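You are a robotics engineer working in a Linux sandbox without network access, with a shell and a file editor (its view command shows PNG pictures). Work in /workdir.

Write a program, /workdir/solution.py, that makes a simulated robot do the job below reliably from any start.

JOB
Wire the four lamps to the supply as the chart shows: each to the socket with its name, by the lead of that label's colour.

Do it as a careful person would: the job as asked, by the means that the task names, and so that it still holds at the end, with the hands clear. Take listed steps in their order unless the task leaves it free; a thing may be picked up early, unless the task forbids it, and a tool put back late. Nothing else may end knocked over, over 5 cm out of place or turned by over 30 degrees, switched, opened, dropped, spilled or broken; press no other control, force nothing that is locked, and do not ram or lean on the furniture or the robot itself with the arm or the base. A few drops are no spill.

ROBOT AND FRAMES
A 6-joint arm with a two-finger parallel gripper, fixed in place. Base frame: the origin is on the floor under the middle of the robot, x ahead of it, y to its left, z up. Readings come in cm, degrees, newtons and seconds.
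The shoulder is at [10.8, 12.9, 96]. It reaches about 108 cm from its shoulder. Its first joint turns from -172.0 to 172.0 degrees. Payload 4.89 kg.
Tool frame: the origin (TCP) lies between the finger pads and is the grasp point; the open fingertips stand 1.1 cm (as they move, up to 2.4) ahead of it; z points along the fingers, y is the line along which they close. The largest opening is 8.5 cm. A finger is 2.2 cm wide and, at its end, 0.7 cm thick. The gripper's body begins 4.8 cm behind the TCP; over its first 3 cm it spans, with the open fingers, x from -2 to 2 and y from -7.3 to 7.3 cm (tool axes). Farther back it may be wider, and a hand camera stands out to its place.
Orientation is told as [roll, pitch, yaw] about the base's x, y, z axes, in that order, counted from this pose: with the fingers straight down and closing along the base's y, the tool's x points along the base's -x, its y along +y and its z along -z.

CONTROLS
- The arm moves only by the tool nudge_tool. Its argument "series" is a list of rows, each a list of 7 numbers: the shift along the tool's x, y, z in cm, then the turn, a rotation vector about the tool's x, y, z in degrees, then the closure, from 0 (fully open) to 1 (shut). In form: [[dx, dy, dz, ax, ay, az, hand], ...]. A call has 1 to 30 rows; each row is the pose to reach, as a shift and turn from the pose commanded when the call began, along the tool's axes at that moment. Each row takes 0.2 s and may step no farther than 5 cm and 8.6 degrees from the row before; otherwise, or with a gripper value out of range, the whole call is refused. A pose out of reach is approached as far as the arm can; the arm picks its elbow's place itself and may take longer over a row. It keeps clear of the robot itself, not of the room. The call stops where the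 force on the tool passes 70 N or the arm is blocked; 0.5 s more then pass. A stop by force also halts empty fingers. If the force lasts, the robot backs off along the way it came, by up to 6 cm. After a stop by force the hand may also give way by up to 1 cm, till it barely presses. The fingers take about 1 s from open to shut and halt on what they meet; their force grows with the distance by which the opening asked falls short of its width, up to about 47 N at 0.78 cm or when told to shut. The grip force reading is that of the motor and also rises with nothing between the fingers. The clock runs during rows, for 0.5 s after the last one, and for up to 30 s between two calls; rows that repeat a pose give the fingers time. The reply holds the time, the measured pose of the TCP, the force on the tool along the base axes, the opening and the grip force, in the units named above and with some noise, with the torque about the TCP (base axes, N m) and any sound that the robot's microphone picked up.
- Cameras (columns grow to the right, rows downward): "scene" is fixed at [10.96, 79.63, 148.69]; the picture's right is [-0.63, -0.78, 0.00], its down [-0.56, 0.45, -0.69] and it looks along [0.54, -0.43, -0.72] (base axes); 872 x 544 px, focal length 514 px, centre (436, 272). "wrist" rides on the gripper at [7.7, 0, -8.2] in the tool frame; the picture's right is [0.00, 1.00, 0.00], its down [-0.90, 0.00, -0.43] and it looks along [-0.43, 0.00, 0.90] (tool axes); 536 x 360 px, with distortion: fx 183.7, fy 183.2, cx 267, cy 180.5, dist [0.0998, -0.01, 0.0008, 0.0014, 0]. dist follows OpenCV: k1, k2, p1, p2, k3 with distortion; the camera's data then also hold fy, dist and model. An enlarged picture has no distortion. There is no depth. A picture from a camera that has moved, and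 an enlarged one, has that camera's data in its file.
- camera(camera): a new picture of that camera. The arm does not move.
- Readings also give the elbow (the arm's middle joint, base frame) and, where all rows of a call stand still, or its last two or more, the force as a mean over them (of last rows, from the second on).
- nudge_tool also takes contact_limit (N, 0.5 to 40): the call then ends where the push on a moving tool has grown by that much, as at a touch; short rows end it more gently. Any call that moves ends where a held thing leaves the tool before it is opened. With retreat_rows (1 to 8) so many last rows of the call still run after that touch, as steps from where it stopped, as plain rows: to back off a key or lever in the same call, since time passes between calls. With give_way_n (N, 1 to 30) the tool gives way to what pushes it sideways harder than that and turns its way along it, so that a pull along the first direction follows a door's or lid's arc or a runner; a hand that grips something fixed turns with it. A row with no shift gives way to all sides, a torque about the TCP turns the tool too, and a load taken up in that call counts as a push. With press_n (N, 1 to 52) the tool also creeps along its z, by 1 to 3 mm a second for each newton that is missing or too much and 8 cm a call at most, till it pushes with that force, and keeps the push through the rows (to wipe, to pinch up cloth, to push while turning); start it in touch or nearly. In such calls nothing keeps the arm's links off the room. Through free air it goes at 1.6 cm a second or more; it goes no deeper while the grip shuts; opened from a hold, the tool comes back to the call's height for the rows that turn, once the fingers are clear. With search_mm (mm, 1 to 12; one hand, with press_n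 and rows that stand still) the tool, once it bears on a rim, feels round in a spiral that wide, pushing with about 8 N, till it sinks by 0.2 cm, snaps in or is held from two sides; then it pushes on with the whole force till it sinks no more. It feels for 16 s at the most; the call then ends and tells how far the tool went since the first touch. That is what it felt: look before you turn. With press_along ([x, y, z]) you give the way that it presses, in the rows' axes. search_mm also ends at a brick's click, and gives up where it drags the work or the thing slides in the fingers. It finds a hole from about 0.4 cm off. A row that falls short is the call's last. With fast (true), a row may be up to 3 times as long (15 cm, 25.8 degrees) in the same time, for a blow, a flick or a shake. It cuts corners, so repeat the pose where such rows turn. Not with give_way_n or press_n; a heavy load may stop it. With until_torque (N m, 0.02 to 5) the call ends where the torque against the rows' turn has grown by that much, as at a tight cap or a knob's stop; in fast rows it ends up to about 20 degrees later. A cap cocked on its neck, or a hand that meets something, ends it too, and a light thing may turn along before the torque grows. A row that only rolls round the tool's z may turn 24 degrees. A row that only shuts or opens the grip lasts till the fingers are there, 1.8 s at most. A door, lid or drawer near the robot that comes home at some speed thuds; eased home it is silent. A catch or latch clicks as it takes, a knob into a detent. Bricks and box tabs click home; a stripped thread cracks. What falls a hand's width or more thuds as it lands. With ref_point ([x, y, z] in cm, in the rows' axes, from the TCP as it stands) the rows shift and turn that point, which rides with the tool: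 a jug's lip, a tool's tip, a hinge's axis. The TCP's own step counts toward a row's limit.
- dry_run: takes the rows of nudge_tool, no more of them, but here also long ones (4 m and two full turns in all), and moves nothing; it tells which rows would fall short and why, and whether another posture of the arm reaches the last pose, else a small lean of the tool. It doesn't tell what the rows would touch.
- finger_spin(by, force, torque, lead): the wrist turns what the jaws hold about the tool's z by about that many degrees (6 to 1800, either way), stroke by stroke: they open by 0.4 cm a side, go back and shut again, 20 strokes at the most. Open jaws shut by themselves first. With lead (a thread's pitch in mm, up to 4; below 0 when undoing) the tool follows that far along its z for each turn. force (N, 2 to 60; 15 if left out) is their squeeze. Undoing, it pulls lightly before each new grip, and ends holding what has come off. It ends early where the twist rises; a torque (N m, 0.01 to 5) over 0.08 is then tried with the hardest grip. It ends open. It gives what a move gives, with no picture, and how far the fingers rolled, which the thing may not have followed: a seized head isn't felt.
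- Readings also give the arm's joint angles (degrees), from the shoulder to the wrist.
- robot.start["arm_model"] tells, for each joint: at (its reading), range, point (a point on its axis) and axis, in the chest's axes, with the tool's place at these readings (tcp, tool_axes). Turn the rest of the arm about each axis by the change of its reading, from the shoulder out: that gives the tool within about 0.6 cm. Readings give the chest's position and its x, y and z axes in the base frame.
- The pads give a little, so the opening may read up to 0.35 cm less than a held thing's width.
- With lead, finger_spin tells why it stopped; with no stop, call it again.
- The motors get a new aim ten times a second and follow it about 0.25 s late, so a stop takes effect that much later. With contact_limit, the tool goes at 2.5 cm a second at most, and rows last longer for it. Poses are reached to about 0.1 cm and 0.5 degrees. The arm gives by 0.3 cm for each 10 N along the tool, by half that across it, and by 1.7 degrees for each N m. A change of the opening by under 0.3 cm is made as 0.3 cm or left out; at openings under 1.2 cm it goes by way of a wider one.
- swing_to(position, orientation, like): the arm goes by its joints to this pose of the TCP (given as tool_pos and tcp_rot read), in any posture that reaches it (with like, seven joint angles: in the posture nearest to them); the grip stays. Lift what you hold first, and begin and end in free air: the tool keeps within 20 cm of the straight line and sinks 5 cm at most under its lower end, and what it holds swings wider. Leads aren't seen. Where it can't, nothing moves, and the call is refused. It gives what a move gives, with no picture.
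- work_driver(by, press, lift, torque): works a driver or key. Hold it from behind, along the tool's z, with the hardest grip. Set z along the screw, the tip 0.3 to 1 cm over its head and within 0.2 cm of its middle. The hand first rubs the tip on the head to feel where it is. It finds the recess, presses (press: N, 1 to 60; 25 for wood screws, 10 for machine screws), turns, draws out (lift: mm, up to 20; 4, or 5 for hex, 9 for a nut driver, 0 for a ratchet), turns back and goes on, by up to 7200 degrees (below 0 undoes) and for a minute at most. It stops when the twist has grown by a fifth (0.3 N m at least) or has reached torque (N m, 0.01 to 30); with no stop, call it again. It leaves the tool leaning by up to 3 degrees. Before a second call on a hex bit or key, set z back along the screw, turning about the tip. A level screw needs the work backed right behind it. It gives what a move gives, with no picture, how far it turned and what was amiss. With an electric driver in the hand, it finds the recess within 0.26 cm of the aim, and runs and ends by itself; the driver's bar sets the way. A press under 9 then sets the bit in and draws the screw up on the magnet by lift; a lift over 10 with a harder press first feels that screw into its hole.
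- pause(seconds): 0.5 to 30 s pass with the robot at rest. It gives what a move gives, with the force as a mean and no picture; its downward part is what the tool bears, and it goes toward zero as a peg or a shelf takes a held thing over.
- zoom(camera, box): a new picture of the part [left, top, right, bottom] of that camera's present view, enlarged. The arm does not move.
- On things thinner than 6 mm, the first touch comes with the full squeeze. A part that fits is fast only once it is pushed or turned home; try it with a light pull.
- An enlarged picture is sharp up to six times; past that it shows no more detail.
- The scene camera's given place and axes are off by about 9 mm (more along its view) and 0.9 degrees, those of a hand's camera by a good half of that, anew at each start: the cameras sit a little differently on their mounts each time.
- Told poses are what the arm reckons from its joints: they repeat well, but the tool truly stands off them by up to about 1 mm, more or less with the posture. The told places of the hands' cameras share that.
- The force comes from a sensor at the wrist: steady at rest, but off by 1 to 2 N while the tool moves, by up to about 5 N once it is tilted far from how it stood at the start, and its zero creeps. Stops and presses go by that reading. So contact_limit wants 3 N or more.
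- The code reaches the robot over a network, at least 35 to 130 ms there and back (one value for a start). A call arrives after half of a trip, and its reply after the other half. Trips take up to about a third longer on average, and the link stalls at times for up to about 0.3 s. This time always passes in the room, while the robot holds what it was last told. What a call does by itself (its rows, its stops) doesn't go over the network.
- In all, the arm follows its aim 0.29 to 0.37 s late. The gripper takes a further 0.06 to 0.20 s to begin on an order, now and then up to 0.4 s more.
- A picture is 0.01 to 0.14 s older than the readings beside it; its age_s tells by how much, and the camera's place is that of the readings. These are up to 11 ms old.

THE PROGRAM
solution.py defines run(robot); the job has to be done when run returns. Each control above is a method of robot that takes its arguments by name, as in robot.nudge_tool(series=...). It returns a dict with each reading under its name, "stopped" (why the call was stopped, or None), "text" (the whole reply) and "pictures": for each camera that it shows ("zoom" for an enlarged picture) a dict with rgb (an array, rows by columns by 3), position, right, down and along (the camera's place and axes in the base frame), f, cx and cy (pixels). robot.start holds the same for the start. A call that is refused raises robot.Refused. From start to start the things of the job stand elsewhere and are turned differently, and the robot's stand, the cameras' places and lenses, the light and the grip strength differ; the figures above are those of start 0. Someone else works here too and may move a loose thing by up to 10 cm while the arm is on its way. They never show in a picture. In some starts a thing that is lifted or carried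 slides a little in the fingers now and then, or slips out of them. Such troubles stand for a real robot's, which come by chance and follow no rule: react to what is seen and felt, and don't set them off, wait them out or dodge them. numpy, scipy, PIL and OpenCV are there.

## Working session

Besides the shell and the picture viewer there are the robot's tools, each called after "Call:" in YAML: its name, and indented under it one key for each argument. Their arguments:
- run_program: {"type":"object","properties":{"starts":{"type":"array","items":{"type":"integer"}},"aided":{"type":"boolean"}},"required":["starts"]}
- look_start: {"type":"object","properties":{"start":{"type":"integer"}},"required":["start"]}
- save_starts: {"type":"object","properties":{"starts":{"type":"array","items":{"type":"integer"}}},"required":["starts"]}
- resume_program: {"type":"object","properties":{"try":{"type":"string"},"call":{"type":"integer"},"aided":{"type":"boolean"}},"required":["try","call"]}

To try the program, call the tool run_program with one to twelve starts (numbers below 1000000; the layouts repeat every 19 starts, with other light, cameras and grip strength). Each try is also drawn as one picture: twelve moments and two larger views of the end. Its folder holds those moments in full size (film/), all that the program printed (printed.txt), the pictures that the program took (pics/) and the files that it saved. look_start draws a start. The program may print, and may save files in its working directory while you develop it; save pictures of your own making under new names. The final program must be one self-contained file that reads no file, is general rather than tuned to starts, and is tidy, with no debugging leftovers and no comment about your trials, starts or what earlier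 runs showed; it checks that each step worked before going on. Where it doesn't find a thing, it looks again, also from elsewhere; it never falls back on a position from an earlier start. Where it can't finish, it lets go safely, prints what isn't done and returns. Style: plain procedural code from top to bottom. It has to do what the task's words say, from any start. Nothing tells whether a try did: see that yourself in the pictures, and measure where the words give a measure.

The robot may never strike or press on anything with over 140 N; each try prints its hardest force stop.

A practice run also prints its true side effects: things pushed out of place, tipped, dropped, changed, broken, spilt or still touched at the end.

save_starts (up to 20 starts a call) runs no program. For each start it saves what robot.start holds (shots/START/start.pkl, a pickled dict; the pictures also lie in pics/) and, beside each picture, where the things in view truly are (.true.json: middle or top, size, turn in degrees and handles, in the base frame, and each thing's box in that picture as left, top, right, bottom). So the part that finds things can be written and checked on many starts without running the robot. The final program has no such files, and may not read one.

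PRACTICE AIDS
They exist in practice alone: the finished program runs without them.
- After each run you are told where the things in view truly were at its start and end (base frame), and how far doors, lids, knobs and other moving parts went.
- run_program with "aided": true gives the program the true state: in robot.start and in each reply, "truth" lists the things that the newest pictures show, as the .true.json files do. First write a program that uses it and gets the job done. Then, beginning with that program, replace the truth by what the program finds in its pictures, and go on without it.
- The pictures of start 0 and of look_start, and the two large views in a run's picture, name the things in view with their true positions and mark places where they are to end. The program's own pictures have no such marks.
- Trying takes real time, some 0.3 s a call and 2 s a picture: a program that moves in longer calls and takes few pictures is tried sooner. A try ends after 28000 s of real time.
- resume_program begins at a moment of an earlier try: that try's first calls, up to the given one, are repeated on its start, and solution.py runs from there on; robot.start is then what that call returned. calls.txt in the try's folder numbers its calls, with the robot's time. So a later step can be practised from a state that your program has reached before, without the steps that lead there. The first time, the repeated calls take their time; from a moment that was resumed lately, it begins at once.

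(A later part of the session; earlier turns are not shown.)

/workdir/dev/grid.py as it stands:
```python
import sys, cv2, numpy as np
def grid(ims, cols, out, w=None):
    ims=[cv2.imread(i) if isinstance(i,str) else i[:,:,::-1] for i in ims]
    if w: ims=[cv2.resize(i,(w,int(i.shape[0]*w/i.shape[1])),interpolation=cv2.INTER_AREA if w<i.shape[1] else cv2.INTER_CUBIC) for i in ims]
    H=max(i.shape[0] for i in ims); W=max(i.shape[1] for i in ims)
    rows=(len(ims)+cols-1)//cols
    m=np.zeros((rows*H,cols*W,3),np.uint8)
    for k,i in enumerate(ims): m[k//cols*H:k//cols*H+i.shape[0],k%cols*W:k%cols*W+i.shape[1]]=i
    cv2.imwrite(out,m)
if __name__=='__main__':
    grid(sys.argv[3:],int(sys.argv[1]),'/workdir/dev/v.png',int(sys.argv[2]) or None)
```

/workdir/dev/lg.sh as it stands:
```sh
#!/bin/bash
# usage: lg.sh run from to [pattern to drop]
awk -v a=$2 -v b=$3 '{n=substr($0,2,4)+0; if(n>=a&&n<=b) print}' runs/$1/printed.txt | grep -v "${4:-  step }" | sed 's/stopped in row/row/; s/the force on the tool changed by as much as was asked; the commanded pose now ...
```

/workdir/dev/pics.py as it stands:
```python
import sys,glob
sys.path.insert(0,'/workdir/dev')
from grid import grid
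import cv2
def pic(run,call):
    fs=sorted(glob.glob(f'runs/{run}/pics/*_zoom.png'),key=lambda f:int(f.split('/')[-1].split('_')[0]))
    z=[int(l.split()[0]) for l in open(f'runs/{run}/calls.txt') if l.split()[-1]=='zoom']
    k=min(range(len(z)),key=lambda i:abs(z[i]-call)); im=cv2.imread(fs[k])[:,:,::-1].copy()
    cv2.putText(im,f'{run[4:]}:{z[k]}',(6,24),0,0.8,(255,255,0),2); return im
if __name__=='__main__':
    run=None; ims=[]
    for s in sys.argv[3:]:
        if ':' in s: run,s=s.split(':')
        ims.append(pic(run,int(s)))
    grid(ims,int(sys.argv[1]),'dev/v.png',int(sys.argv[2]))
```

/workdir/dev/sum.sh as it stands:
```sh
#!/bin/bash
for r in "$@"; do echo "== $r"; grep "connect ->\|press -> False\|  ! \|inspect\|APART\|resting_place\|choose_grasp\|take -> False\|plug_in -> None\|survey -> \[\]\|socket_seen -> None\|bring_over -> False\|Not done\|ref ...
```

Call:
run_program:
  starts: [13,14,15,16,17,18]
  aided: true

```text
start 13: the program ran to its end; ended at 885 s after 469 calls; force stops 0; side effects: none; picture: runs/027_start13/film.png
truly, at the start (base frame, cm): blue test lead middle [42.2, 66.6, 74.3]; blue plug middle [32.4, 58.2, 74.7], turned -39.0 degrees; blue plug middle [36.2, 55.2, 74.7], turned -39.0 degrees; red test lead middle [51.0, 55.9, 74.3]; red plug middle [41.6, 48.4, 74.7], turned -56.0 degrees; red plug middle [44.3, 44.4, 74.7], turned -56.0 degrees; green test lead middle [75.5, 29.8, 74.3]; green plug middle [63.3, 25.6, 74.7], turned -28.0 degrees; green plug middle [67.5, 23.4, 74.7], turned -28.0 degrees; yellow test lead middle [87.7, 29.4, 74.3]; yellow plug middle [78.8, 20.2, 74.7], turned -34.0 degrees; yellow plug middle [82.8, 17.6, 74.7], turned -34.0 degrees
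truly, at the end (base frame, cm): blue test lead middle [66.9, 38.9, 81.8]; blue plug middle [78.5, 40.3, 78.7], turned -45.0 degrees; blue plug middle [63.3, 37.8, 79.5], turned -44.0 degrees; red test lead middle [61.2, 52.6, 83.3]; red plug middle [54.8, 46.3, 79.5], turned -45.0 degrees; red plug middle [72.8, 46.0, 78.7], turned -43.0 degrees; green test lead middle [74.2, 39.3, 81.4]; green plug middle [67.2, 51.6, 78.7], turned -46.0 degrees; green plug middle [67.5, 33.5, 79.5], turned -45.0 degrees; yellow test lead middle [66.4, 48.8, 85.1]; yellow plug middle [59.1, 42.1, 79.5], turned -45.0 degrees; yellow plug middle [61.5, 57.2, 78.7], turned -45.0 degrees
| err [0.09 0.08 0.05] tilt 1
[ 465  882.4]     fit 465 moved [-0.01  0.01  0.05] 0.5deg [1.  0.5 1. ]  | err [0.04 0.1  0.07] tilt 1
[ 466  882.4]     fit 466 moved [-0.01  0.02  0.02] 0.7deg [1. 0. 1.]  | err [0.06 0.06 0.06] tilt 0
[ 467  882.4]     fit 467 moved [-0.02 -0.02  0.04] 1.8deg [1. 0. 1.]  | err [0.04 0.09 0.07] tilt 2
[ 468  882.4]     fit 468 moved [ 0.03 -0.01  0.12] 0.8deg [1. 0. 1.]  | err [0.12 0.03 0.16] tilt 1
[ 469  882.4]     fit 469 moved [-0.01  0.01  0.08] 0.3deg [0.81 0.   1.  ]  | err [ 0.07 -0.03  0.12] tilt 1
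[ 469  882.4] inspect -> open [] (2.6s)












































































































































































































































































































































































































































































































































































































































































































































































































































































































































































































































































































































































































































































































































































































































































































































































































































































































































































































































































































































































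END open: []

start 14: the program ran to its end; ended at 924 s after 474 calls; force stops 0; side effects: none; picture: runs/027_start14/film.png
truly, at the start (base frame, cm): blue test lead middle [33.9, 70.7, 74.3]; blue plug middle [28.8, 60.2, 74.7], turned -35.0 degrees; blue plug middle [32.8, 57.5, 74.7], turned -35.0 degrees; red test lead middle [50.5, 74.8, 74.3]; red plug middle [38.0, 71.6, 74.7], turned -65.0 degrees; red plug middle [40.1, 67.3, 74.7], turned -65.0 degrees; green test lead middle [88.6, 44.0, 74.3]; green plug middle [77.3, 37.7, 74.7], turned -50.0 degrees; green plug middle [80.4, 34.0, 74.7], turned -50.0 degrees; yellow test lead middle [78.7, 31.6, 74.3]; yellow plug middle [66.2, 32.2, 74.7], turned -30.0 degrees; yellow plug middle [70.4, 29.8, 74.7], turned -30.0 degrees
truly, at the end (base frame, cm): blue test lead middle [64.0, 51.7, 87.1]; blue plug middle [71.4, 47.4, 78.7], turned -45.0 degrees; blue plug middle [56.2, 44.9, 79.5], turned -45.0 degrees; red test lead middle [58.1, 60.9, 82.7]; red plug middle [47.7, 53.4, 79.5], turned -45.0 degrees; red plug middle [65.7, 53.1, 78.7], turned -43.0 degrees; green test lead middle [67.7, 51.7, 84.0]; green plug middle [60.1, 58.7, 78.7], turned -46.0 degrees; green plug middle [60.5, 40.7, 79.5], turned -44.0 degrees; yellow test lead middle [48.0, 57.9, 80.7]; yellow plug middle [52.0, 49.2, 79.5], turned -47.0 degrees; yellow plug middle [54.4, 64.4, 78.7], turned 136.0 degrees
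 1
[ 470  920.5]     fit 470 moved [-0.02 -0.05  0.1 ] 0.8deg [0.86 0.5  0.38]  | err [-0.07 -0.03  0.21] tilt 1
[ 471  920.5]     fit 471 moved [-0.    0.01  0.03] 0.3deg [1.   0.25 1.  ]  | err [-0.11  0.06  0.14] tilt 1
[ 472  920.5]     fit 472 moved [-0.03 -0.04  0.09] 0.3deg [1. 0. 1.]  | err [-0.15 -0.05  0.21] tilt 0
[ 473  920.5]     fit 473 moved [ 0.04 -0.05  0.13] 0.5deg [0.85 0.25 0.67]  | err [-0.05 -0.    0.24] tilt 1
[ 474  920.5]     fit 474 moved [-0.01 -0.03  0.06] 1.1deg [0.92 1.   1.  ]  | err [-0.11 -0.05  0.18] tilt 0
[ 474  920.5] inspect -> open [] (2.8s)





















































































































































































































































































































































































































































































































































































































































































































































































































































































































































































































































































































































































































































































































































































































































































































































































































































































































































































































































































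






















































































END open: []

start 15: the program ran to its end; ended at 852 s after 437 calls; force stops 0; side effects: none; picture: runs/027_start15/film.png
truly, at the start (base frame, cm): blue test lead middle [55.7, 66.6, 74.4]; blue plug middle [43.3, 62.6, 74.7], turned -63.0 degrees; blue plug middle [45.8, 58.9, 74.7], turned -61.0 degrees; red test lead middle [51.6, 57.1, 74.3]; red plug middle [40.9, 50.1, 74.7], turned -45.0 degrees; red plug middle [44.1, 46.5, 74.7], turned -46.0 degrees; green test lead middle [75.9, 20.5, 74.3]; green plug middle [65.8, 11.9, 74.7], turned -25.0 degrees; green plug middle [70.2, 9.9, 74.7], turned -25.0 degrees; yellow test lead middle [99.3, 23.9, 74.3]; yellow plug middle [92.0, 13.3, 74.7], turned -24.0 degrees; yellow plug middle [96.4, 11.4, 74.7], turned -24.0 degrees
truly, at the end (base frame, cm): blue test lead middle [70.3, 38.2, 85.7]; blue plug middle [78.5, 33.3, 78.8], turned -45.0 degrees; blue plug middle [63.3, 30.8, 79.5], turned -45.0 degrees; red test lead middle [65.2, 46.7, 82.7]; red plug middle [54.8, 39.3, 79.5], turned -46.0 degrees; red plug middle [72.8, 38.9, 78.7], turned -44.0 degrees; green test lead middle [75.2, 35.4, 82.9]; green plug middle [67.2, 44.5, 78.7], turned -46.0 degrees; green plug middle [67.5, 26.6, 79.5], turned -44.0 degrees; yellow test lead middle [66.6, 42.0, 85.1]; yellow plug middle [59.1, 35.0, 79.5], turned -45.0 degrees; yellow plug middle [61.5, 50.2, 78.7], turned -46.0 degrees
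  0.03  0.01] tilt 1
[ 433  849.1]     fit 433 moved [ 0.   -0.01  0.09] 0.4deg [0.86 0.5  1.  ]  | err [-0.1   0.05  0.06] tilt 0
[ 434  849.1]     fit 434 moved [-0.03  0.02  0.02] 0.4deg [1. 0. 1.]  | err [-0.16 -0.01  0.02] tilt 1
[ 435  849.1]     fit 435 moved [-0.08 -0.    0.1 ] 1.1deg [1. 0. 1.]  | err [-0.14 -0.05  0.11] tilt 1
[ 436  849.1]     fit 436 moved [ 0.02 -0.02  0.19] 1.1deg [1. 0. 1.]  | err [-0.08 -0.02  0.2 ] tilt 2
[ 437  849.1]     fit 437 moved [-0.01 -0.02  0.12] 0.3deg [1. 0. 1.]  | err [-0.2  -0.03  0.13] tilt 1
[ 437  849.1] inspect -> open [] (2.6s)





















































































































































































































































































































































































































































































































































































































































































































































































































































































































































































































































































































































































































































































































































































































































































































































































































































































































































































































































































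






















































































END open: []

start 16: the program ran to its end; ended at 1719 s after 992 calls; force stops 0; side effects: none; picture: runs/027_start16/film.png
truly, at the start (base frame, cm): blue test lead middle [38.3, 69.1, 74.3]; blue plug middle [28.1, 61.2, 74.7], turned -42.0 degrees; blue plug middle [31.7, 58.0, 74.7], turned -41.0 degrees; red test lead middle [40.5, 58.7, 74.3]; red plug middle [33.7, 47.8, 74.7], turned -21.0 degrees; red plug middle [38.2, 46.1, 74.7], turned -21.0 degrees; green test lead middle [88.9, 35.4, 76.0]; green plug middle [77.2, 30.8, 74.7], turned -53.0 degrees; green plug middle [80.1, 26.9, 74.7], turned -53.0 degrees; yellow test lead middle [87.6, 25.7, 74.3]; yellow plug middle [81.4, 14.5, 74.7], turned -18.0 degrees; yellow plug middle [85.9, 13.0, 74.7], turned -18.0 degrees
truly, at the end (base frame, cm): blue test lead middle [63.3, 36.1, 81.9]; blue plug middle [74.9, 36.7, 78.7], turned -45.0 degrees; blue plug middle [59.8, 34.3, 79.5], turned -44.0 degrees; red test lead middle [57.4, 48.5, 81.6]; red plug middle [51.3, 42.8, 79.6], turned -45.0 degrees; red plug middle [69.2, 42.5, 78.7], turned -45.0 degrees; green test lead middle [72.4, 49.8, 82.7]; green plug middle [78.8, 36.4, 75.8], turned -174.0 degrees; green plug middle [63.6, 48.1, 78.8], turned -46.0 degrees; yellow test lead middle [62.7, 45.6, 86.2]; yellow plug middle [55.5, 38.5, 79.5], turned -44.0 degrees; yellow plug middle [58.0, 53.7, 78.7], turned -45.0 degrees
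.  ]  | err [0.07 0.08 0.1 ] tilt 3
[ 989 1716.4]     fit 989 moved [ 0.   -0.04  0.05] 0.4deg [1.  0.5 1. ]  | err [-0.    0.02  0.14] tilt 0
[ 990 1716.4]     fit 990 moved [-0.01 -0.   -0.01] 0.4deg [1. 0. 1.]  | err [0.01 0.01 0.1 ] tilt 0
[ 991 1716.4]     fit 991 moved [ 0.02 -0.04  0.1 ] 0.8deg [1. 0. 1.]  | err [ 0.06 -0.04  0.11] tilt 1
[ 992 1716.4]     fit 992 moved [-0.01 -0.03  0.09] 0.4deg [0.88 0.   1.  ]  | err [0.03 0.04 0.21] tilt 1
[ 992 1716.4] inspect -> open [('supply', 'green')] (2.2s)
Not done: the green lead is not in its supply socket.








































































































































































































































































































































































































































































































































































































































































































































































































































































































































































































































































































































































































































































































































































































































































































































































































































































































































































































































































































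



































































END open: [('supply', 'green')]

start 17: the program ran to its end; ended at 839 s after 421 calls; force stops 0; side effects: none; picture: runs/027_start17/film.png
truly, at the start (base frame, cm): blue test lead middle [27.2, 82.5, 74.3]; blue plug middle [22.0, 70.8, 74.7], turned -13.0 degrees; blue plug middle [26.6, 69.7, 74.7], turned -13.0 degrees; red test lead middle [37.4, 72.4, 74.3]; red plug middle [28.4, 63.1, 74.7], turned -33.0 degrees; red plug middle [32.5, 60.5, 74.7], turned -33.0 degrees; green test lead middle [61.7, 22.3, 74.4]; green plug middle [50.0, 16.0, 74.7], turned -33.0 degrees; green plug middle [54.0, 13.4, 74.7], turned -33.0 degrees; yellow test lead middle [70.8, 15.6, 74.3]; yellow plug middle [66.6, 3.5, 74.7], turned -9.0 degrees; yellow plug middle [71.3, 2.7, 74.7], turned -9.0 degrees
truly, at the end (base frame, cm): blue test lead middle [56.4, 38.0, 85.7]; blue plug middle [64.3, 33.1, 78.9], turned -45.0 degrees; blue plug middle [49.1, 30.8, 79.5], turned -44.0 degrees; red test lead middle [51.2, 46.7, 82.1]; red plug middle [40.7, 39.3, 79.5], turned -46.0 degrees; red plug middle [58.7, 38.9, 78.7], turned -43.0 degrees; green test lead middle [60.2, 36.0, 81.8]; green plug middle [53.0, 44.5, 78.7], turned -46.0 degrees; green plug middle [53.4, 26.5, 79.5], turned -44.0 degrees; yellow test lead middle [52.5, 41.9, 85.1]; yellow plug middle [44.9, 35.0, 79.5], turned -44.0 degrees; yellow plug middle [47.4, 50.2, 78.7], turned -45.0 degrees
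.05 -0.04  0.15] tilt 1
[ 417  836.9]     fit 417 moved [-0.   -0.    0.08] 0.4deg [0.85 0.67 0.75]  | err [-0.04 -0.09  0.16] tilt 0
[ 418  836.9]     fit 418 moved [-0.03  0.02  0.02] 0.3deg [1. 0. 1.]  | err [ 0.04 -0.01  0.09] tilt 0
[ 419  836.9]     fit 419 moved [-0.02  0.03  0.05] 0.6deg [1. 0. 1.]  | err [-0.03  0.01  0.13] tilt 1
[ 420  836.9]     fit 420 moved [0.03 0.   0.19] 1.3deg [1. 0. 1.]  | err [ 0.05 -0.13  0.27] tilt 2
[ 421  836.9]     fit 421 moved [ 0.01 -0.01  0.14] 0.3deg [1. 0. 1.]  | err [ 0.02 -0.06  0.22] tilt 1
[ 421  836.9] inspect -> open [] (1.9s)





















































































































































































































































































































































































































































































































































































































































































































































































































































































































































































































































































































































































































































































































































































































































































































































































































































































































































































































































































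






















































































END open: []

start 18: the program ran to its end; ended at 837 s after 432 calls; force stops 0; side effects: none; picture: runs/027_start18/film.png
truly, at the start (base frame, cm): blue test lead middle [40.2, 84.1, 74.3]; blue plug middle [28.8, 78.1, 74.7], turned -52.0 degrees; blue plug middle [31.8, 74.4, 74.7], turned -52.0 degrees; red test lead middle [54.1, 78.4, 74.3]; red plug middle [44.6, 69.8, 74.7], turned -37.0 degrees; red plug middle [48.4, 66.9, 74.7], turned -37.0 degrees; green test lead middle [66.4, 36.2, 74.3]; green plug middle [53.9, 32.9, 74.7], turned -33.0 degrees; green plug middle [58.0, 30.3, 74.7], turned -33.0 degrees; yellow test lead middle [78.7, 27.9, 74.3]; yellow plug middle [66.9, 22.8, 74.7], turned -56.0 degrees; yellow plug middle [69.6, 18.8, 74.7], turned -56.0 degrees
truly, at the end (base frame, cm): blue test lead middle [63.4, 52.3, 85.4]; blue plug middle [71.4, 47.4, 78.7], turned -45.0 degrees; blue plug middle [56.2, 44.9, 79.5], turned -45.0 degrees; red test lead middle [57.6, 59.4, 84.1]; red plug middle [65.7, 53.0, 78.7], turned -43.0 degrees; red plug middle [47.8, 53.4, 79.5], turned -45.0 degrees; green test lead middle [67.4, 47.3, 80.6]; green plug middle [60.1, 58.7, 78.7], turned -45.0 degrees; green plug middle [60.5, 40.7, 79.5], turned -44.0 degrees; yellow test lead middle [59.6, 56.1, 84.9]; yellow plug middle [52.0, 49.2, 79.5], turned -45.0 degrees; yellow plug middle [54.5, 64.3, 78.7], turned -45.0 degrees
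rr [0.04 0.12 0.14] tilt 0
[ 428  834.8]     fit 428 moved [0.03 0.   0.07] 0.8deg [0.89 0.33 1.  ]  | err [-0.01  0.03  0.13] tilt 1
[ 429  834.8]     fit 429 moved [ 0.   -0.    0.08] 0.3deg [1. 0. 1.]  | err [0.06 0.04 0.17] tilt 0
[ 430  834.8]     fit 430 moved [-0.01  0.01  0.06] 0.6deg [1. 0. 1.]  | err [ 0.04 -0.02  0.16] tilt 0
[ 431  834.8]     fit 431 moved [ 0.04 -0.03  0.16] 0.4deg [1. 0. 1.]  | err [ 0.05 -0.06  0.26] tilt 1
[ 432  834.8]     fit 432 moved [ 0.01 -0.03  0.13] 0.3deg [1. 0. 1.]  | err [ 0.08 -0.05  0.23] tilt 1
[ 432  834.8] inspect -> open [] (2.0s)





















































































































































































































































































































































































































































































































































































































































































































































































































































































































































































































































































































































































































































































































































































































































































































































































































































































































































































































































































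






















































































END open: []
```

```bash
cd /workdir; dev/sum.sh 027_start16 | cut -c1-3000; dev/sum.sh 027_start13 027_start14 027_start15 027_start17 027_start18 | sed 's/fit True cost/T/g; s/fit False cost/F/g'
```

```text
== 027_start16
[ 22] fit True cost 0.0 w 1.8 a 60.0 [ 55] = lamp red True 
[ 64] None [ 70] fit False cost 0.0 w 1.8 a 10.0 [ 76] rest [22.5 -9. 0.7] head 0 [ 87] fit True cost 0.0 w 1.8 a 60.0 [ 98] rest [-28.5 -7. 0.7] head -45 [ 99] ! row 14: LIMIT None F [6.4, -1.6, -0.5] w 1.81 at [-26.48 -5.3 6.91] [ 100] ! row 3: LIMIT None F [9.8, -2.2, -2.0] w 1.81 at [-26.48 -5.3 11.66] [ 101] ! row 3: LIMIT None F [11.5, -2.8, -4.3] w 1.81 at [-25.82 -5.06 16.36] [ 101] rest [-28.5 -7. 0.7] head -45 [ 102] ! row 4: LIMIT None F [11.4, -2.3, -0.9] w 1.81 at [-26.85 -5.68 8.36] [ 103] ! row 3: LIMIT None F [11.4, -2.2, -2.2] w 1.81 at [-26.71 -5.56 11.45] [ 104] ! row 3: LIMIT None F [12.7, -2.8, -4.2] w 1.81 at [-26.04 -5.22 15.89] [ 104] rest [-28.5 -7. 0.7] head -45 [ 105] ! row 5: LIMIT None F [11.7, -2.6, -1.3] w 1.81 at [-26.95 -5.76 7.55] [ 106] ! row 4: LIMIT None F [12.3, -2.0, -2.9] w 1.81 at [-26.73 -5.65 11.42] [ 107] ! row 3: LIMIT None F [13.0, -2.6, -3.9] w 1.81 at [-26.02 -5.18 16.15] [ 118] fit False cost 0.5 w 1.4 a 10.0 [ 124] rest [-30. -9. 0.91] head -45 down 0 roll 90 [ 125] ! row 3: LIMIT None F [6.2, -1.9, 0.0] w 1.41 at [-26.71 -5.42 6.12] [ 126] ! row 4: LIMIT None F [10.3, -2.7, -1.6] w 1.41 at [-26.52 -5.64 11.52] [ 127] ! row 3: LIMIT None F [12.9, -3.4, -4.0] w 1.41 at [-25.85 -5.3 15.97] [ 127] rest [-30. -9. 0.91] head -45 down 0 roll 90 [ 128] ! row 3: LIMIT None F [13.1, -3.3, -2.4] w 1.41 at [-26.59 -6.11 12.43] [ 129] ! row 1: LIMIT None F [14.3, -2.7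, -2.9] w 1.41 at [-26.64 -6.2 12.38] [ 130] ! row 3: LIMIT None F [15.1, -2.5, -5.1] w 1.41 at [-25.94 -5.66 16.31] [ 130] rest [-28.5 -9. 0.91] head -45 down 0 roll 90 [ 131] ! row 4: LIMIT None F [15.0, -2.7, -2.2] w 1.41 at [-26.58 -6.66 11.21] [ 132] ! row 2: LIMIT None F [15.0, -3.6, -2.6] w 1.41 at [-26.43 -6.88 11.75] [ 133] ! row 3: LIMIT None F [14.9, -2.4, -4.6] w 1.41 at [-25.7 -6.51 15.72] [ 151] draw_apart -> APART [-3.32 1.48 0. ] [[-1.0, 1.9], [-1.0, 2.4], [-0.5, 1.9], [-0.5, 2.4], [0.0, 1.9], [0.0, [ 157] fit True cost 2.0 w 1.4 a 42.0 [ 168] rest [-28.5 -9. 0.94] head -45 down 0 roll 90 [ 169] ! row 19: LIMIT None F [4.4, -1.2, -0.9] w 1.41 at [-24.95 -6.17 7.36] [ 170] ! row 3: LIMIT None F [8.8, -1.0, -1.7] w 1.41 at [-24.89 -6.13 11.92] [ 171] ! row 3: LIMIT None F [11.6, -1.6, -4.0] w 1.41 at [-24.22 -5.78 16.36] [ 171] rest [-30. -9. 0.94] head -45 down 0 roll 90 [ 172] ! row 3: LIMIT None F [12.3, -2.1, -3.3] w 1.41 at [-25.37 -6.13 12.5 ] [ 173] ! row 1: LIMIT None F [13.4, -1.9, -2.8] w 1.41 at [-25.68 -6.26 12.41] [ 174] ! row 3: LIMIT None F [12.3, -2.2, -4.2] w 1.41 at [-24.87 -5.89 16.86] [ 174] rest [-28.5 -9. 0.94] head -45 down 0 roll 90 [ 175] ! row 4: LIMIT None F [11.8, -1.7, -2.2] w 1.41 at [-25.68 -6.61 11.02] [ 176] ! row 2: LIMIT None F [12.1, -1.5, -1.8] w 1.41 at [-25.71 -6.67 11.71] [ 177] ! row 2: LIMIT None F [11.9, -2.5, -3.2] w 1.41 at [-25.05 -6.32 15.55] [ 195] draw_apart -> APART [-3.41 1.27 0. ] [[-2.0, 1.9], [-2.0, 2.4], [-1.5, 1.9], [-1.5, 2.4], [-1.0, 1.9], [-1.0 [ 201] fit True cost 1.5 w 1.4
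[ 304] fit True cost 3.2 w 1.8 a 54.0 [ 337] = supply red True 
[ 340] survey -> [] [ 349] None [ 358] plug_in -> None [ 367] None [ 373] plug_in -> None [ 382] plug_in -> None [ 388] plug_in -> None [ 394] None [ 400] plug_in -> None [ 409] plug_in -> None [ 415] plug_in -> None [ 421] plug_in -> None [ 430] plug_in -> None [ 436] plug_in -> None [ 445] plug_in -> None [ 451] None [ 457] plug_in -> None [ 463] plug_in -> None [ 472] plug_in -> None [ 478] plug_in -> None [ 484] plug_in -> None [ 493] plug_in -> None [ 499] plug_in -> None [ 499] = supply green False 
[ 508] plug_in -> None [ 511] survey -> [] [ 520] plug_in -> None [ 529] plug_in -> None [ 535] plug_in -> None [ 544] None [ 550] plug_in -> None [ 556] plug_in -> None [ 562] plug_in -> None [ 571] plug_in -> None [ 577] plug_in -> None [ 583] plug_in -> None [ 592] None [ 598] plug_in -> None [ 607] plug_in -> None [ 613] None [ 619] plug_in -> None [ 625] plug_in -> None [ 634] plug_in -> None [ 640] plug_in -> None [ 646] plug_in -> None [ 652] plug_in -> None [ 661] None [ 667] plug_in -> None [ 667] = supply green False 
[ 676] fit True cost 1.2 w 1.8 a 60.0 [ 708] = supply yellow True 
[ 717] fit True cost 0.5 w 1.8 a 54.0 [ 749] ! row 4: LIMIT None F [0.0, -0.2, 0.1] w 3.18 at [-14.37 -3.22 11.91] [ 750] ! row 1: LIMIT None F [0.6, -0.5, 0.0] w 3.18 at [-14.41 -3.49 11.98] [ 753] = lamp yellow True 
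[ 762] fit True cost 0.5 w 1.8 a 54.0 [ 797] = supply blue True 
[ 806] fit True cost 0.5 w 1.8 a 54.0 [ 840] = lamp blue True 
[ 843] survey -> [] [ 846] survey -> [] [ 855] plug_in -> None [ 864] plug_in -> None [ 870] plug_in -> None [ 879] plug_in -> None [ 885] plug_in -> None [ 891] plug_in -> None [ 897] plug_in -> None [ 906] plug_in -> None [ 912] None [ 921] plug_in -> None [ 927] plug_in -> None [ 936] plug_in -> None [ 942] plug_in -> None [ 948] plug_in -> None [ 954] plug_in -> None [ 963] plug_in -> None [ 969] plug_in -> None [ 978] plug_in -> None [ 984] plug_in -> None [ 984] = supply green False 
[ 992] inspect -> open [('supply', 'green')] 
Not done: the green lead is not in its supply socket.
== 027_start13
[ 22] F 0.0 w 1.8 a 10.0 [ 28] rest [-22.5 -9. 0.72] head -15 [ 30] ! row 4: LIMIT None F [0.1, 0.0, -0.4] w 1.8 at [-22.37 -8.54 3.72] [ 46] draw_apart -> APART [-3.54 0.85 0. ] [[-3.0, 1.4], [-3.0, 1.9], [-3.0, 2.4], [-2.5, 1.4], [-2.5, 1.9], [-2.5 [ 52] T 0.0 w 1.8 a 60.0 [ 86] = lamp red True 
[ 95] F 0.0 w 1.8 a 10.0 [ 101] rest [25.5 -9. 0.7] head 30 [ 112] T 1.0 w 1.8 a 48.0 [ 144] = lamp green True 
[ 153] F 0.0 w 1.8 a 10.0 [ 159] rest [-25.5 -5. 0.72] head -30 [ 170] T 0.8 w 1.8 a 54.0 [ 204] = supply red True 
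[ 213] F 0.0 w 1.8 a 10.0 [ 219] rest [24. -7. 0.7] head 30 [ 230] T 1.7 w 1.8 a 48.0 [ 262] = supply green True 
[ 271] F 0.0 w 1.8 a 10.0 [ 277] rest [27. -9. 0.71] head 30 [ 288] T 0.0 w 1.8 a 60.0 [ 325] = supply yellow True 
[ 334] T 0.5 w 1.8 a 54.0 [ 368] ! row 4: LIMIT None F [2.5, 0.2, -0.1] w 3.2 at [-14.45 -3.75 11.66] [ 369] ! row 1: LIMIT None F [4.2, 0.6, -0.7] w 3.2 at [-14.5 -4. 11.61] [ 372] = lamp yellow True 
[ 381] T 0.0 w 1.8 a 60.0 [ 414] = supply blue True 
[ 423] T 0.5 w 1.8 a 54.0 [ 457] ! row 4: LIMIT None F [0.8, -0.1, 0.4] w 3.2 at [14.56 -4.33 11.84] [ 460] = lamp blue True 
[ 469] inspect -> open [] 
== 027_start14
[ 22] F 0.0 w 1.8 a 10.0 [ 28] rest [-34.5 -9. 0.72] head -30 [ 39] T 0.0 w 1.8 a 60.0 [ 74] = lamp red True 
[ 83] F 0.0 w 1.8 a 10.0 [ 89] rest [25.5 -9. 0.7] head 15 [ 100] T 0.0 w 1.8 a 60.0 [ 134] = lamp green True 
[ 143] F 0.0 w 1.8 a 10.0 [ 149] rest [-25.5 -5. 0.73] head -30 [ 160] T 0.0 w 1.8 a 60.0 [ 191] = supply red True 
[ 200] F 0.0 w 1.8 a 10.0 [ 206] rest [28.5 1. 0.74] head 45 [ 217] T 0.1 w 1.8 a 60.0 [ 253] = supply green True 
[ 262] F 0.0 w 1.8 a 10.0 [ 268] rest [22.5 -9. 0.72] head 15 [ 279] T 0.0 w 1.8 a 60.0 [ 312] = supply yellow True 
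[ 321] F 0.0 w 1.8 a 10.0 [ 327] rest [27. -7. 0.89] head 45 [ 338] T 0.0 w 1.8 a 60.0 [ 375] = lamp yellow True 
[ 384] T 0.0 w 1.8 a 60.0 [ 421] = supply blue True 
[ 430] T 1.7 w 1.8 a 54.0 [ 465] = lamp blue True 
[ 474] inspect -> open [] 
== 027_start15
[ 22] T 0.5 w 1.8 a 54.0 [ 56] = lamp red True 
[ 65] T 3.1 w 1.8 a 54.0 [ 98] = lamp green True 
[ 107] T 0.5 w 1.8 a 54.0 [ 140] = supply red True 
[ 149] F 0.0 w 1.8 a 10.0 [ 155] rest [25.5 -5. 0.72] head 30 [ 166] T 1.0 w 1.8 a 48.0 [ 200] = supply green True 
[ 209] F 0.0 w 1.8 a 10.0 [ 215] rest [28.5 -9. 0.72] head 15 [ 226] T 0.0 w 1.8 a 60.0 [ 261] = supply yellow True 
[ 270] F 0.0 w 1.8 a 10.0 [ 276] rest [28.5 1. 0.75] head 60 [ 287] T 0.0 w 1.8 a 60.0 [ 323] = lamp yellow True 
[ 332] F 0.0 w 1.8 a 10.0 [ 338] rest [-30. -5. 0.72] head -15 [ 349] T 0.0 w 1.8 a 60.0 [ 383] = supply blue True 
[ 392] T 0.0 w 1.8 a 60.0 [ 408] socket_seen -> None [ 428] = lamp blue True 
[ 437] inspect -> open [] 
== 027_start17
[ 22] F 0.0 w 1.8 a 10.0 [ 28] rest [-33. -5. 0.73] head 0 [ 39] T 0.0 w 1.8 a 60.0 [ 74] = lamp red True 
[ 81] F 0.0 w 1.8 a 10.0 [ 87] rest [25.5 -9. 0.71] head 30 [ 96] T 0.0 w 1.8 a 60.0 [ 130] = lamp green True 
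[ 139] T 1.7 w 1.8 a 54.0 [ 170] = supply red True 
[ 177] F 0.0 w 1.8 a 10.0 [ 183] rest [25.5 -5. 0.72] head 30 [ 194] T 0.8 w 1.8 a 54.0 [ 225] = supply green True 
[ 234] T 0.0 w 1.8 a 60.0 [ 267] = supply yellow True 
[ 276] T 0.5 w 1.8 a 54.0 [ 312] = lamp yellow True 
[ 321] F 0.0 w 1.8 a 10.0 [ 327] rest [-34.5 -1. 0.72] head 30 [ 338] T 0.0 w 1.8 a 60.0 [ 369] = supply blue True 
[ 378] T 0.0 w 1.8 a 60.0 [ 394] socket_seen -> None [ 412] = lamp blue True 
[ 421] inspect -> open [] 
== 027_start18
[ 22] None [ 28] F 0.0 w 1.8 a 10.0 [ 34] rest [-19.5 -9. 0.72] head 15 [ 45] T 0.0 w 1.8 a 60.0 [ 80] = lamp red True 
[ 89] F 0.0 w 1.8 a 10.0 [ 95] rest [ 21. -11. 0.72] head 0 [ 106] T 1.8 w 1.8 a 48.0 [ 141] = lamp green True 
[ 150] T 1.1 w 1.8 a 60.0 [ 182] = supply red True 
[ 191] F 0.0 w 1.8 a 10.0 [ 197] rest [-27. -7. 0.77] head -30 [ 208] T 0.0 w 1.8 a 60.0 [ 241] = supply green True 
[ 250] T 0.5 w 1.8 a 54.0 [ 283] = supply yellow True 
[ 292] T 0.5 w 1.8 a 54.0 [ 324] = lamp yellow True 
[ 333] F 0.0 w 1.8 a 10.0 [ 339] rest [-19.5 -9. 0.71] head 30 [ 350] T 0.0 w 1.8 a 60.0 [ 381] = supply blue True 
[ 390] T 0.0 w 1.8 a 60.0 [ 423] = lamp blue True 
[ 432] inspect -> open [] 
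```

```bash
cd /workdir && dev/lg.sh 027_start16 55 112 | cut -c1-200; echo ...; dev/lg.sh 027_start16 195 345 | grep -v "LIMIT" | cut -c1-180; python3 dev/pics.py 3 640 027_start16:16 57 58 93 96 339
```

```text
[  55   95.2] come_clear -> at [ 4.13  9.45 30.05] 
[  55   95.2] connect -> ======= lamp red True (4.3s)
[  55   95.2] connect ======= lamp green
[  58   96.6] survey -> [[18.0, 10.0], [22.6, 9.3]] 
[  64  102.8] plug_in -> [17.88  9.84  0.65] head -8 down -1 roll 7 | err [0.11 0.05 0.07] tilt 90 (2.2s)
[  64  102.8] draw_apart -> None 
[  64  102.8] choose_grasp -> None 
[  70  110.6] plug_in -> [22.61  9.17  0.64] head -8 down -0 roll 1 | err [0.03 0.09 0.06] tilt 90 (2.1s)
[  70  110.6] draw_apart -> None 
[  70  110.6] choose_grasp -> fit False cost 0.0 w 1.8 open 3.4 held [ 0.15 -0.    2.04] a 10.0 yaw 0.0 gap 0.30 
[  72  115.8]     fit 72 moved [0.04 0.03 0.01] 0.1deg [1. 1. 1.]  | err [0.07 0.12 0.07] tilt 90
[  74  118.5]     fit 74 moved [-0.01  0.01  0.  ] 0.2deg [1. 1. 1.]  | err [0.06 0.13 0.07] tilt 90
[  75  120.4] take -> True width 1.81 
[  76  121.7] resting_place -> [22.5 -9.   0.7] head 0 down -0 roll 0 (1.2s)
[  87  145.6] plug_in -> [22.34 -8.96  0.67] head -9 down -0 roll 0 | err [0.07 0.06 0.08] tilt 90 (1.9s)
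[  87  145.6] draw_apart -> None 
[  87  145.6] choose_grasp -> fit True cost 0.0 w 1.8 open 3.4 held [-0.54  0.    2.22] a 60.0 yaw -0.0 gap 0.30 
[  89  151.2]     fit 89 moved [ 0.02  0.02 -0.03] 0.2deg [0.96 1.   1.  ]  | err [0.09 0.07 0.06] tilt 90
[  91  153.8]     fit 91 moved [-0.   -0.02 -0.05] 0.2deg [0.89 1.   0.8 ]  | err [0.08 0.06 0.01] tilt 90
[  92  155.5] take -> True width 1.81 
[  94  156.8] pose_in_hand -> [-0.55  0.03  2.2 ] a 60.8 yaw 0.5 gap 0.30 borne 5.0 est tilt 89.3 | err [0.02 0.12 0.12] tilt 90 
[  95  175.9] bring_over -> True at [-3.95 11.06  9.8 ] 
[  97  177.6] pose_in_hand -> [-0.68  0.03  2.34] a 38.4 yaw 0.6 gap -0.15 borne 4.8 est tilt 22.4 | err [0.02 0.05 0.14] tilt 21 (1.3s)
[  98  185.4] resting_place -> [-28.5  -7.    0.7] head -45 down 0 roll 0 
[  99  185.4]   ! nudge_tool row 14: LIMIT None F [6.4, -1.6, -0.5] w 1.81 at [-26.48  -5.3    6.91]
[ 100  199.8]   ! nudge_tool row 3: LIMIT None F [9.8, -2.2, -2.0] w 1.81 at [-26.48  -5.3   11.66]
[ 101  203.1]   ! nudge_tool row 3: LIMIT None F [11.5, -2.8, -4.3] w 1.81 at [-25.82  -5.06  16.36]
[ 101  206.0] resting_place -> [-28.5  -7.    0.7] head -45 down 0 roll 0 
[ 102  206.0]   ! nudge_tool row 4: LIMIT None F [11.4, -2.3, -0.9] w 1.81 at [-26.85  -5.68   8.36]
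[ 103  211.4]   ! nudge_tool row 3: LIMIT None F [11.4, -2.2, -2.2] w 1.81 at [-26.71  -5.56  11.45]
[ 104  213.8]   ! nudge_tool row 3: LIMIT None F [12.7, -2.8, -4.2] w 1.81 at [-26.04  -5.22  15.89]
[ 104  216.7] resting_place -> [-28.5  -7.    0.7] head -45 down 0 roll 0 
[ 105  216.7]   ! nudge_tool row 5: LIMIT None F [11.7, -2.6, -1.3] w 1.81 at [-26.95  -5.76   7.55]
[ 106  222.1]   ! nudge_tool row 4: LIMIT None F [12.3, -2.0, -2.9] w 1.81 at [-26.73  -5.65  11.42]
[ 107  225.2]   ! nudge_tool row 3: LIMIT None F [13.0, -2.6, -3.9] w 1.81 at [-26.02  -5.18  16.15]
...
[ 195  450.1] draw_apart -> APART [-3.41  1.27  0.  ] [[-2.0, 1.9], [-2.0, 2.4], [-1.5, 1.9], [-1.5, 2.4], [-1.0, 1.9], [-1.0, 2.4], [-0.5, 1.9], [-0.5, 2.4], [0.0, 1.9],
[ 201  457.7] plug_in -> [-24.55  -3.29   0.96] head -35 down -5 roll 90 | err [0.05 0.08 0.07] tilt 94 (2.1s)
[ 201  457.7] choose_grasp -> fit True cost 1.5 w 1.4 open 3.0 held [-0.15  0.    2.21] a 48.0 yaw 0.0 gap 0.30 
[ 203  463.8]     fit 203 moved [ 0.07  0.02 -0.03] 0.2deg [1. 1. 1.]  | err [0.11 0.1  0.04] tilt 94
[ 205  466.6]     fit 205 moved [ 0.    0.   -0.02] 0.2deg [1. 1. 1.]  | err [0.12 0.1  0.02] tilt 94
[ 206  468.4] take -> True width 1.41 
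[ 208  469.7] pose_in_hand -> [-0.2   0.04  2.15] a 48.3 yaw 0.6 gap 0.23 borne 4.0 est tilt 94.2 | err [0.11 0.15 0.03] tilt 95 (1.5s)
[ 209  487.6] bring_over -> True at [-2.4  12.48  9.64] 
[ 211  489.3] pose_in_hand -> [-0.21  0.03  2.15] a 46.9 yaw 0.5 gap 0.20 borne 4.5 est tilt 1.5 | err [0.07 0.02 0.12] tilt 2 (1.5s)
[ 215  494.4] pose_in_hand -> [-0.14  0.03  2.14] a 39.2 yaw 0.6 gap 0.15 borne 3.9 est tilt 7.3 | err [ 0.21 -0.01  0.13] tilt 0 (1.1s)
[ 215  494.4] socket_seen -> [-0.09 -0.01  0.  ] 
[ 216  496.5] take_aim -> [-0.21  0.02  2.28] a 39.2 yaw 0.6 gap 0.19 tip [1.57 0.05 3.73] (1.1s)
[ 220  503.1] line_up -> err [-0.02 -0.03 -0.03] 0.5 
[ 224  507.8] press -> False 0.91 
[ 227  510.2] pose_in_hand -> [-0.22  0.02  2.16] a 46.3 yaw 0.3 gap 0.19 borne 4.9 est tilt 6.9 | err [ 0.18 -0.    0.14] tilt 7 (1.6s)
[ 231  515.4] pose_in_hand -> [-0.21  0.03  2.16] a 44.9 yaw 0.3 gap 0.18 borne 4.9 est tilt 1.1 | err [0.11 0.04 0.13] tilt 0 
[ 231  515.4] socket_seen -> [-0.37 -0.04  0.  ] 
[ 232  516.6] take_aim -> [-0.25  0.02  2.25] a 44.9 yaw 0.3 gap 0.21 tip [1.38 0.04 3.87] 
[ 236  523.2] line_up -> err [-0.01  0.03  0.02] 0.5 
[ 240  527.9] press -> False 0.99 
[ 243  530.3] pose_in_hand -> [-0.22  0.02  2.14] a 46.9 yaw 0.4 gap 0.19 borne 4.8 est tilt 2.1 | err [0.19 0.02 0.13] tilt 1 (1.6s)
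[ 247  535.5] pose_in_hand -> [-0.14  0.03  2.07] a 46.8 yaw 0.3 gap 0.18 borne 4.2 est tilt 0.5 | err [0.17 0.   0.16] tilt 1 (1.8s)
[ 247  535.5] socket_seen -> None 
[ 248  538.3] take_aim -> [-0.14  0.03  2.07] a 46.8 yaw 0.3 gap 0.18 tip [1.43 0.04 3.75] (1.8s)
[ 250  541.5] line_up -> err [0.01 0.01 0.01] 0.6 
[ 254  546.2] press -> False 1.05 
[ 257  548.6] pose_in_hand -> [-0.22  0.03  2.13] a 46.5 yaw 0.3 gap 0.17 borne 4.8 est tilt 0.3 | err [ 0.14 -0.05  0.19] tilt 1 
[ 261  552.5] pose_in_hand -> [-0.2   0.03  2.11] a 45.5 yaw 0.4 gap 0.16 borne 4.2 est tilt 0.8 | err [0.12 0.03 0.14] tilt 0 (1.7s)
[ 261  552.5] socket_seen -> [-0.39 -0.03  0.  ] 
[ 262  555.2] take_aim -> [-0.25  0.02  2.21] a 45.5 yaw 0.4 gap 0.20 tip [1.36 0.04 3.85] (1.8s)
[ 266  561.7] line_up -> err [-0.01  0.04  0.03] 0.6 
[ 269  565.2] press -> False 1.05 
[ 272  567.6] pose_in_hand -> [-0.21  0.02  2.19] a 41.8 yaw 0.3 gap 0.16 borne 4.9 est tilt 3.7 | err [0.04 0.02 0.1 ] tilt 3 (1.7s)
[ 276  572.9] pose_in_hand -> [-0.19  0.03  2.17] a 42.1 yaw 0.0 gap 0.17 borne 5.0 est tilt 0.6 | err [ 0.09 -0.06  0.15] tilt 1 
[ 276  572.9] socket_seen -> None 
[ 277  574.1] take_aim -> [-0.19  0.03  2.17] a 42.1 yaw 0.0 gap 0.17 tip [1.52 0.03 3.71] 
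[ 280  579.0] line_up -> err [-0.03  0.02  0.  ] 0.8 
[ 286  585.2]   ! nudge_tool None snap F [-5.5, -1.5, 19.8] w 1.41 at [-2.2  12.42  6.05]
[ 289  590.2] press -> True 0.14 
[ 295  605.1] come_clear -> at [ 0.27 12.52 30.05] 
[ 295  605.1] connect -> ======= lamp green True (52.9s)
[ 295  605.1] connect ======= supply red
[ 298  608.5] survey -> [[-21.4, -6.4], [-1.8, 29.1]] 
[ 304  615.2] plug_in -> [-21.36  -6.26   0.67] head -38 down -0 roll 0 | err [-0.01  0.09  0.09] tilt 90 (1.3s)
[ 304  615.2] draw_apart -> None 
[ 304  615.2] choose_grasp -> fit True cost 3.2 w 1.8 open 3.4 held [-0.44 -0.    2.31] a 54.0 yaw -0.0 gap 0.30 
[ 306  620.3]     fit 306 moved [ 0.06  0.04 -0.03] 0.6deg [1. 1. 1.]  | err [0.05 0.13 0.06] tilt 90
[ 308  623.0]     fit 308 moved [-0.01 -0.   -0.02] 0.5deg [0.96 1.   0.89]  | err [0.04 0.13 0.04] tilt 90
[ 309  624.8] take -> True width 1.81 
[ 311  626.0] pose_in_hand -> [-0.45  0.03  2.35] a 54.9 yaw -0.3 gap 0.34 borne 4.6 est tilt 89.2 | err [0.12 0.15 0.09] tilt 90 (1.5s)
[ 312  639.6] bring_over -> True at [-8.96 -1.75 10.62] 
[ 314  641.3] pose_in_hand -> [-0.52  0.03  2.42] a 54.2 yaw -0.1 gap 0.34 borne 4.5 est tilt 0.5 | err [0.04 0.04 0.14] tilt 1 (1.3s)
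[ 319  647.5] pose_in_hand -> [-0.51  0.03  2.4 ] a 54.2 yaw 0.1 gap 0.34 borne 4.7 est tilt 0.3 | err [-0.02  0.08  0.13] tilt 0 
[ 319  647.5] socket_seen -> [-0.01  0.01  0.  ] 
[ 320  648.7] take_aim -> [-0.52  0.03  2.42] a 54.2 yaw 0.1 gap 0.35 tip [0.83 0.04 4.29] 
[ 321  650.2] line_up -> err [-0.02  0.03  0.03] 0.3 
[ 328  657.7]   ! nudge_tool None snap F [-2.8, -1.0, 13.3] w 1.81 at [-9.04 -1.9   6.87]
[ 331  662.6] press -> True -0.26 
[ 337  679.9] come_clear -> at [ -8.93 -10.73  30.06] 
[ 337  679.9] connect -> ======= supply red True (6.0s)
[ 337  679.9] connect ======= supply green
[ 340  681.8] survey -> [] 
[ 343  684.2] survey -> [[16.4, 15.8]] 
```

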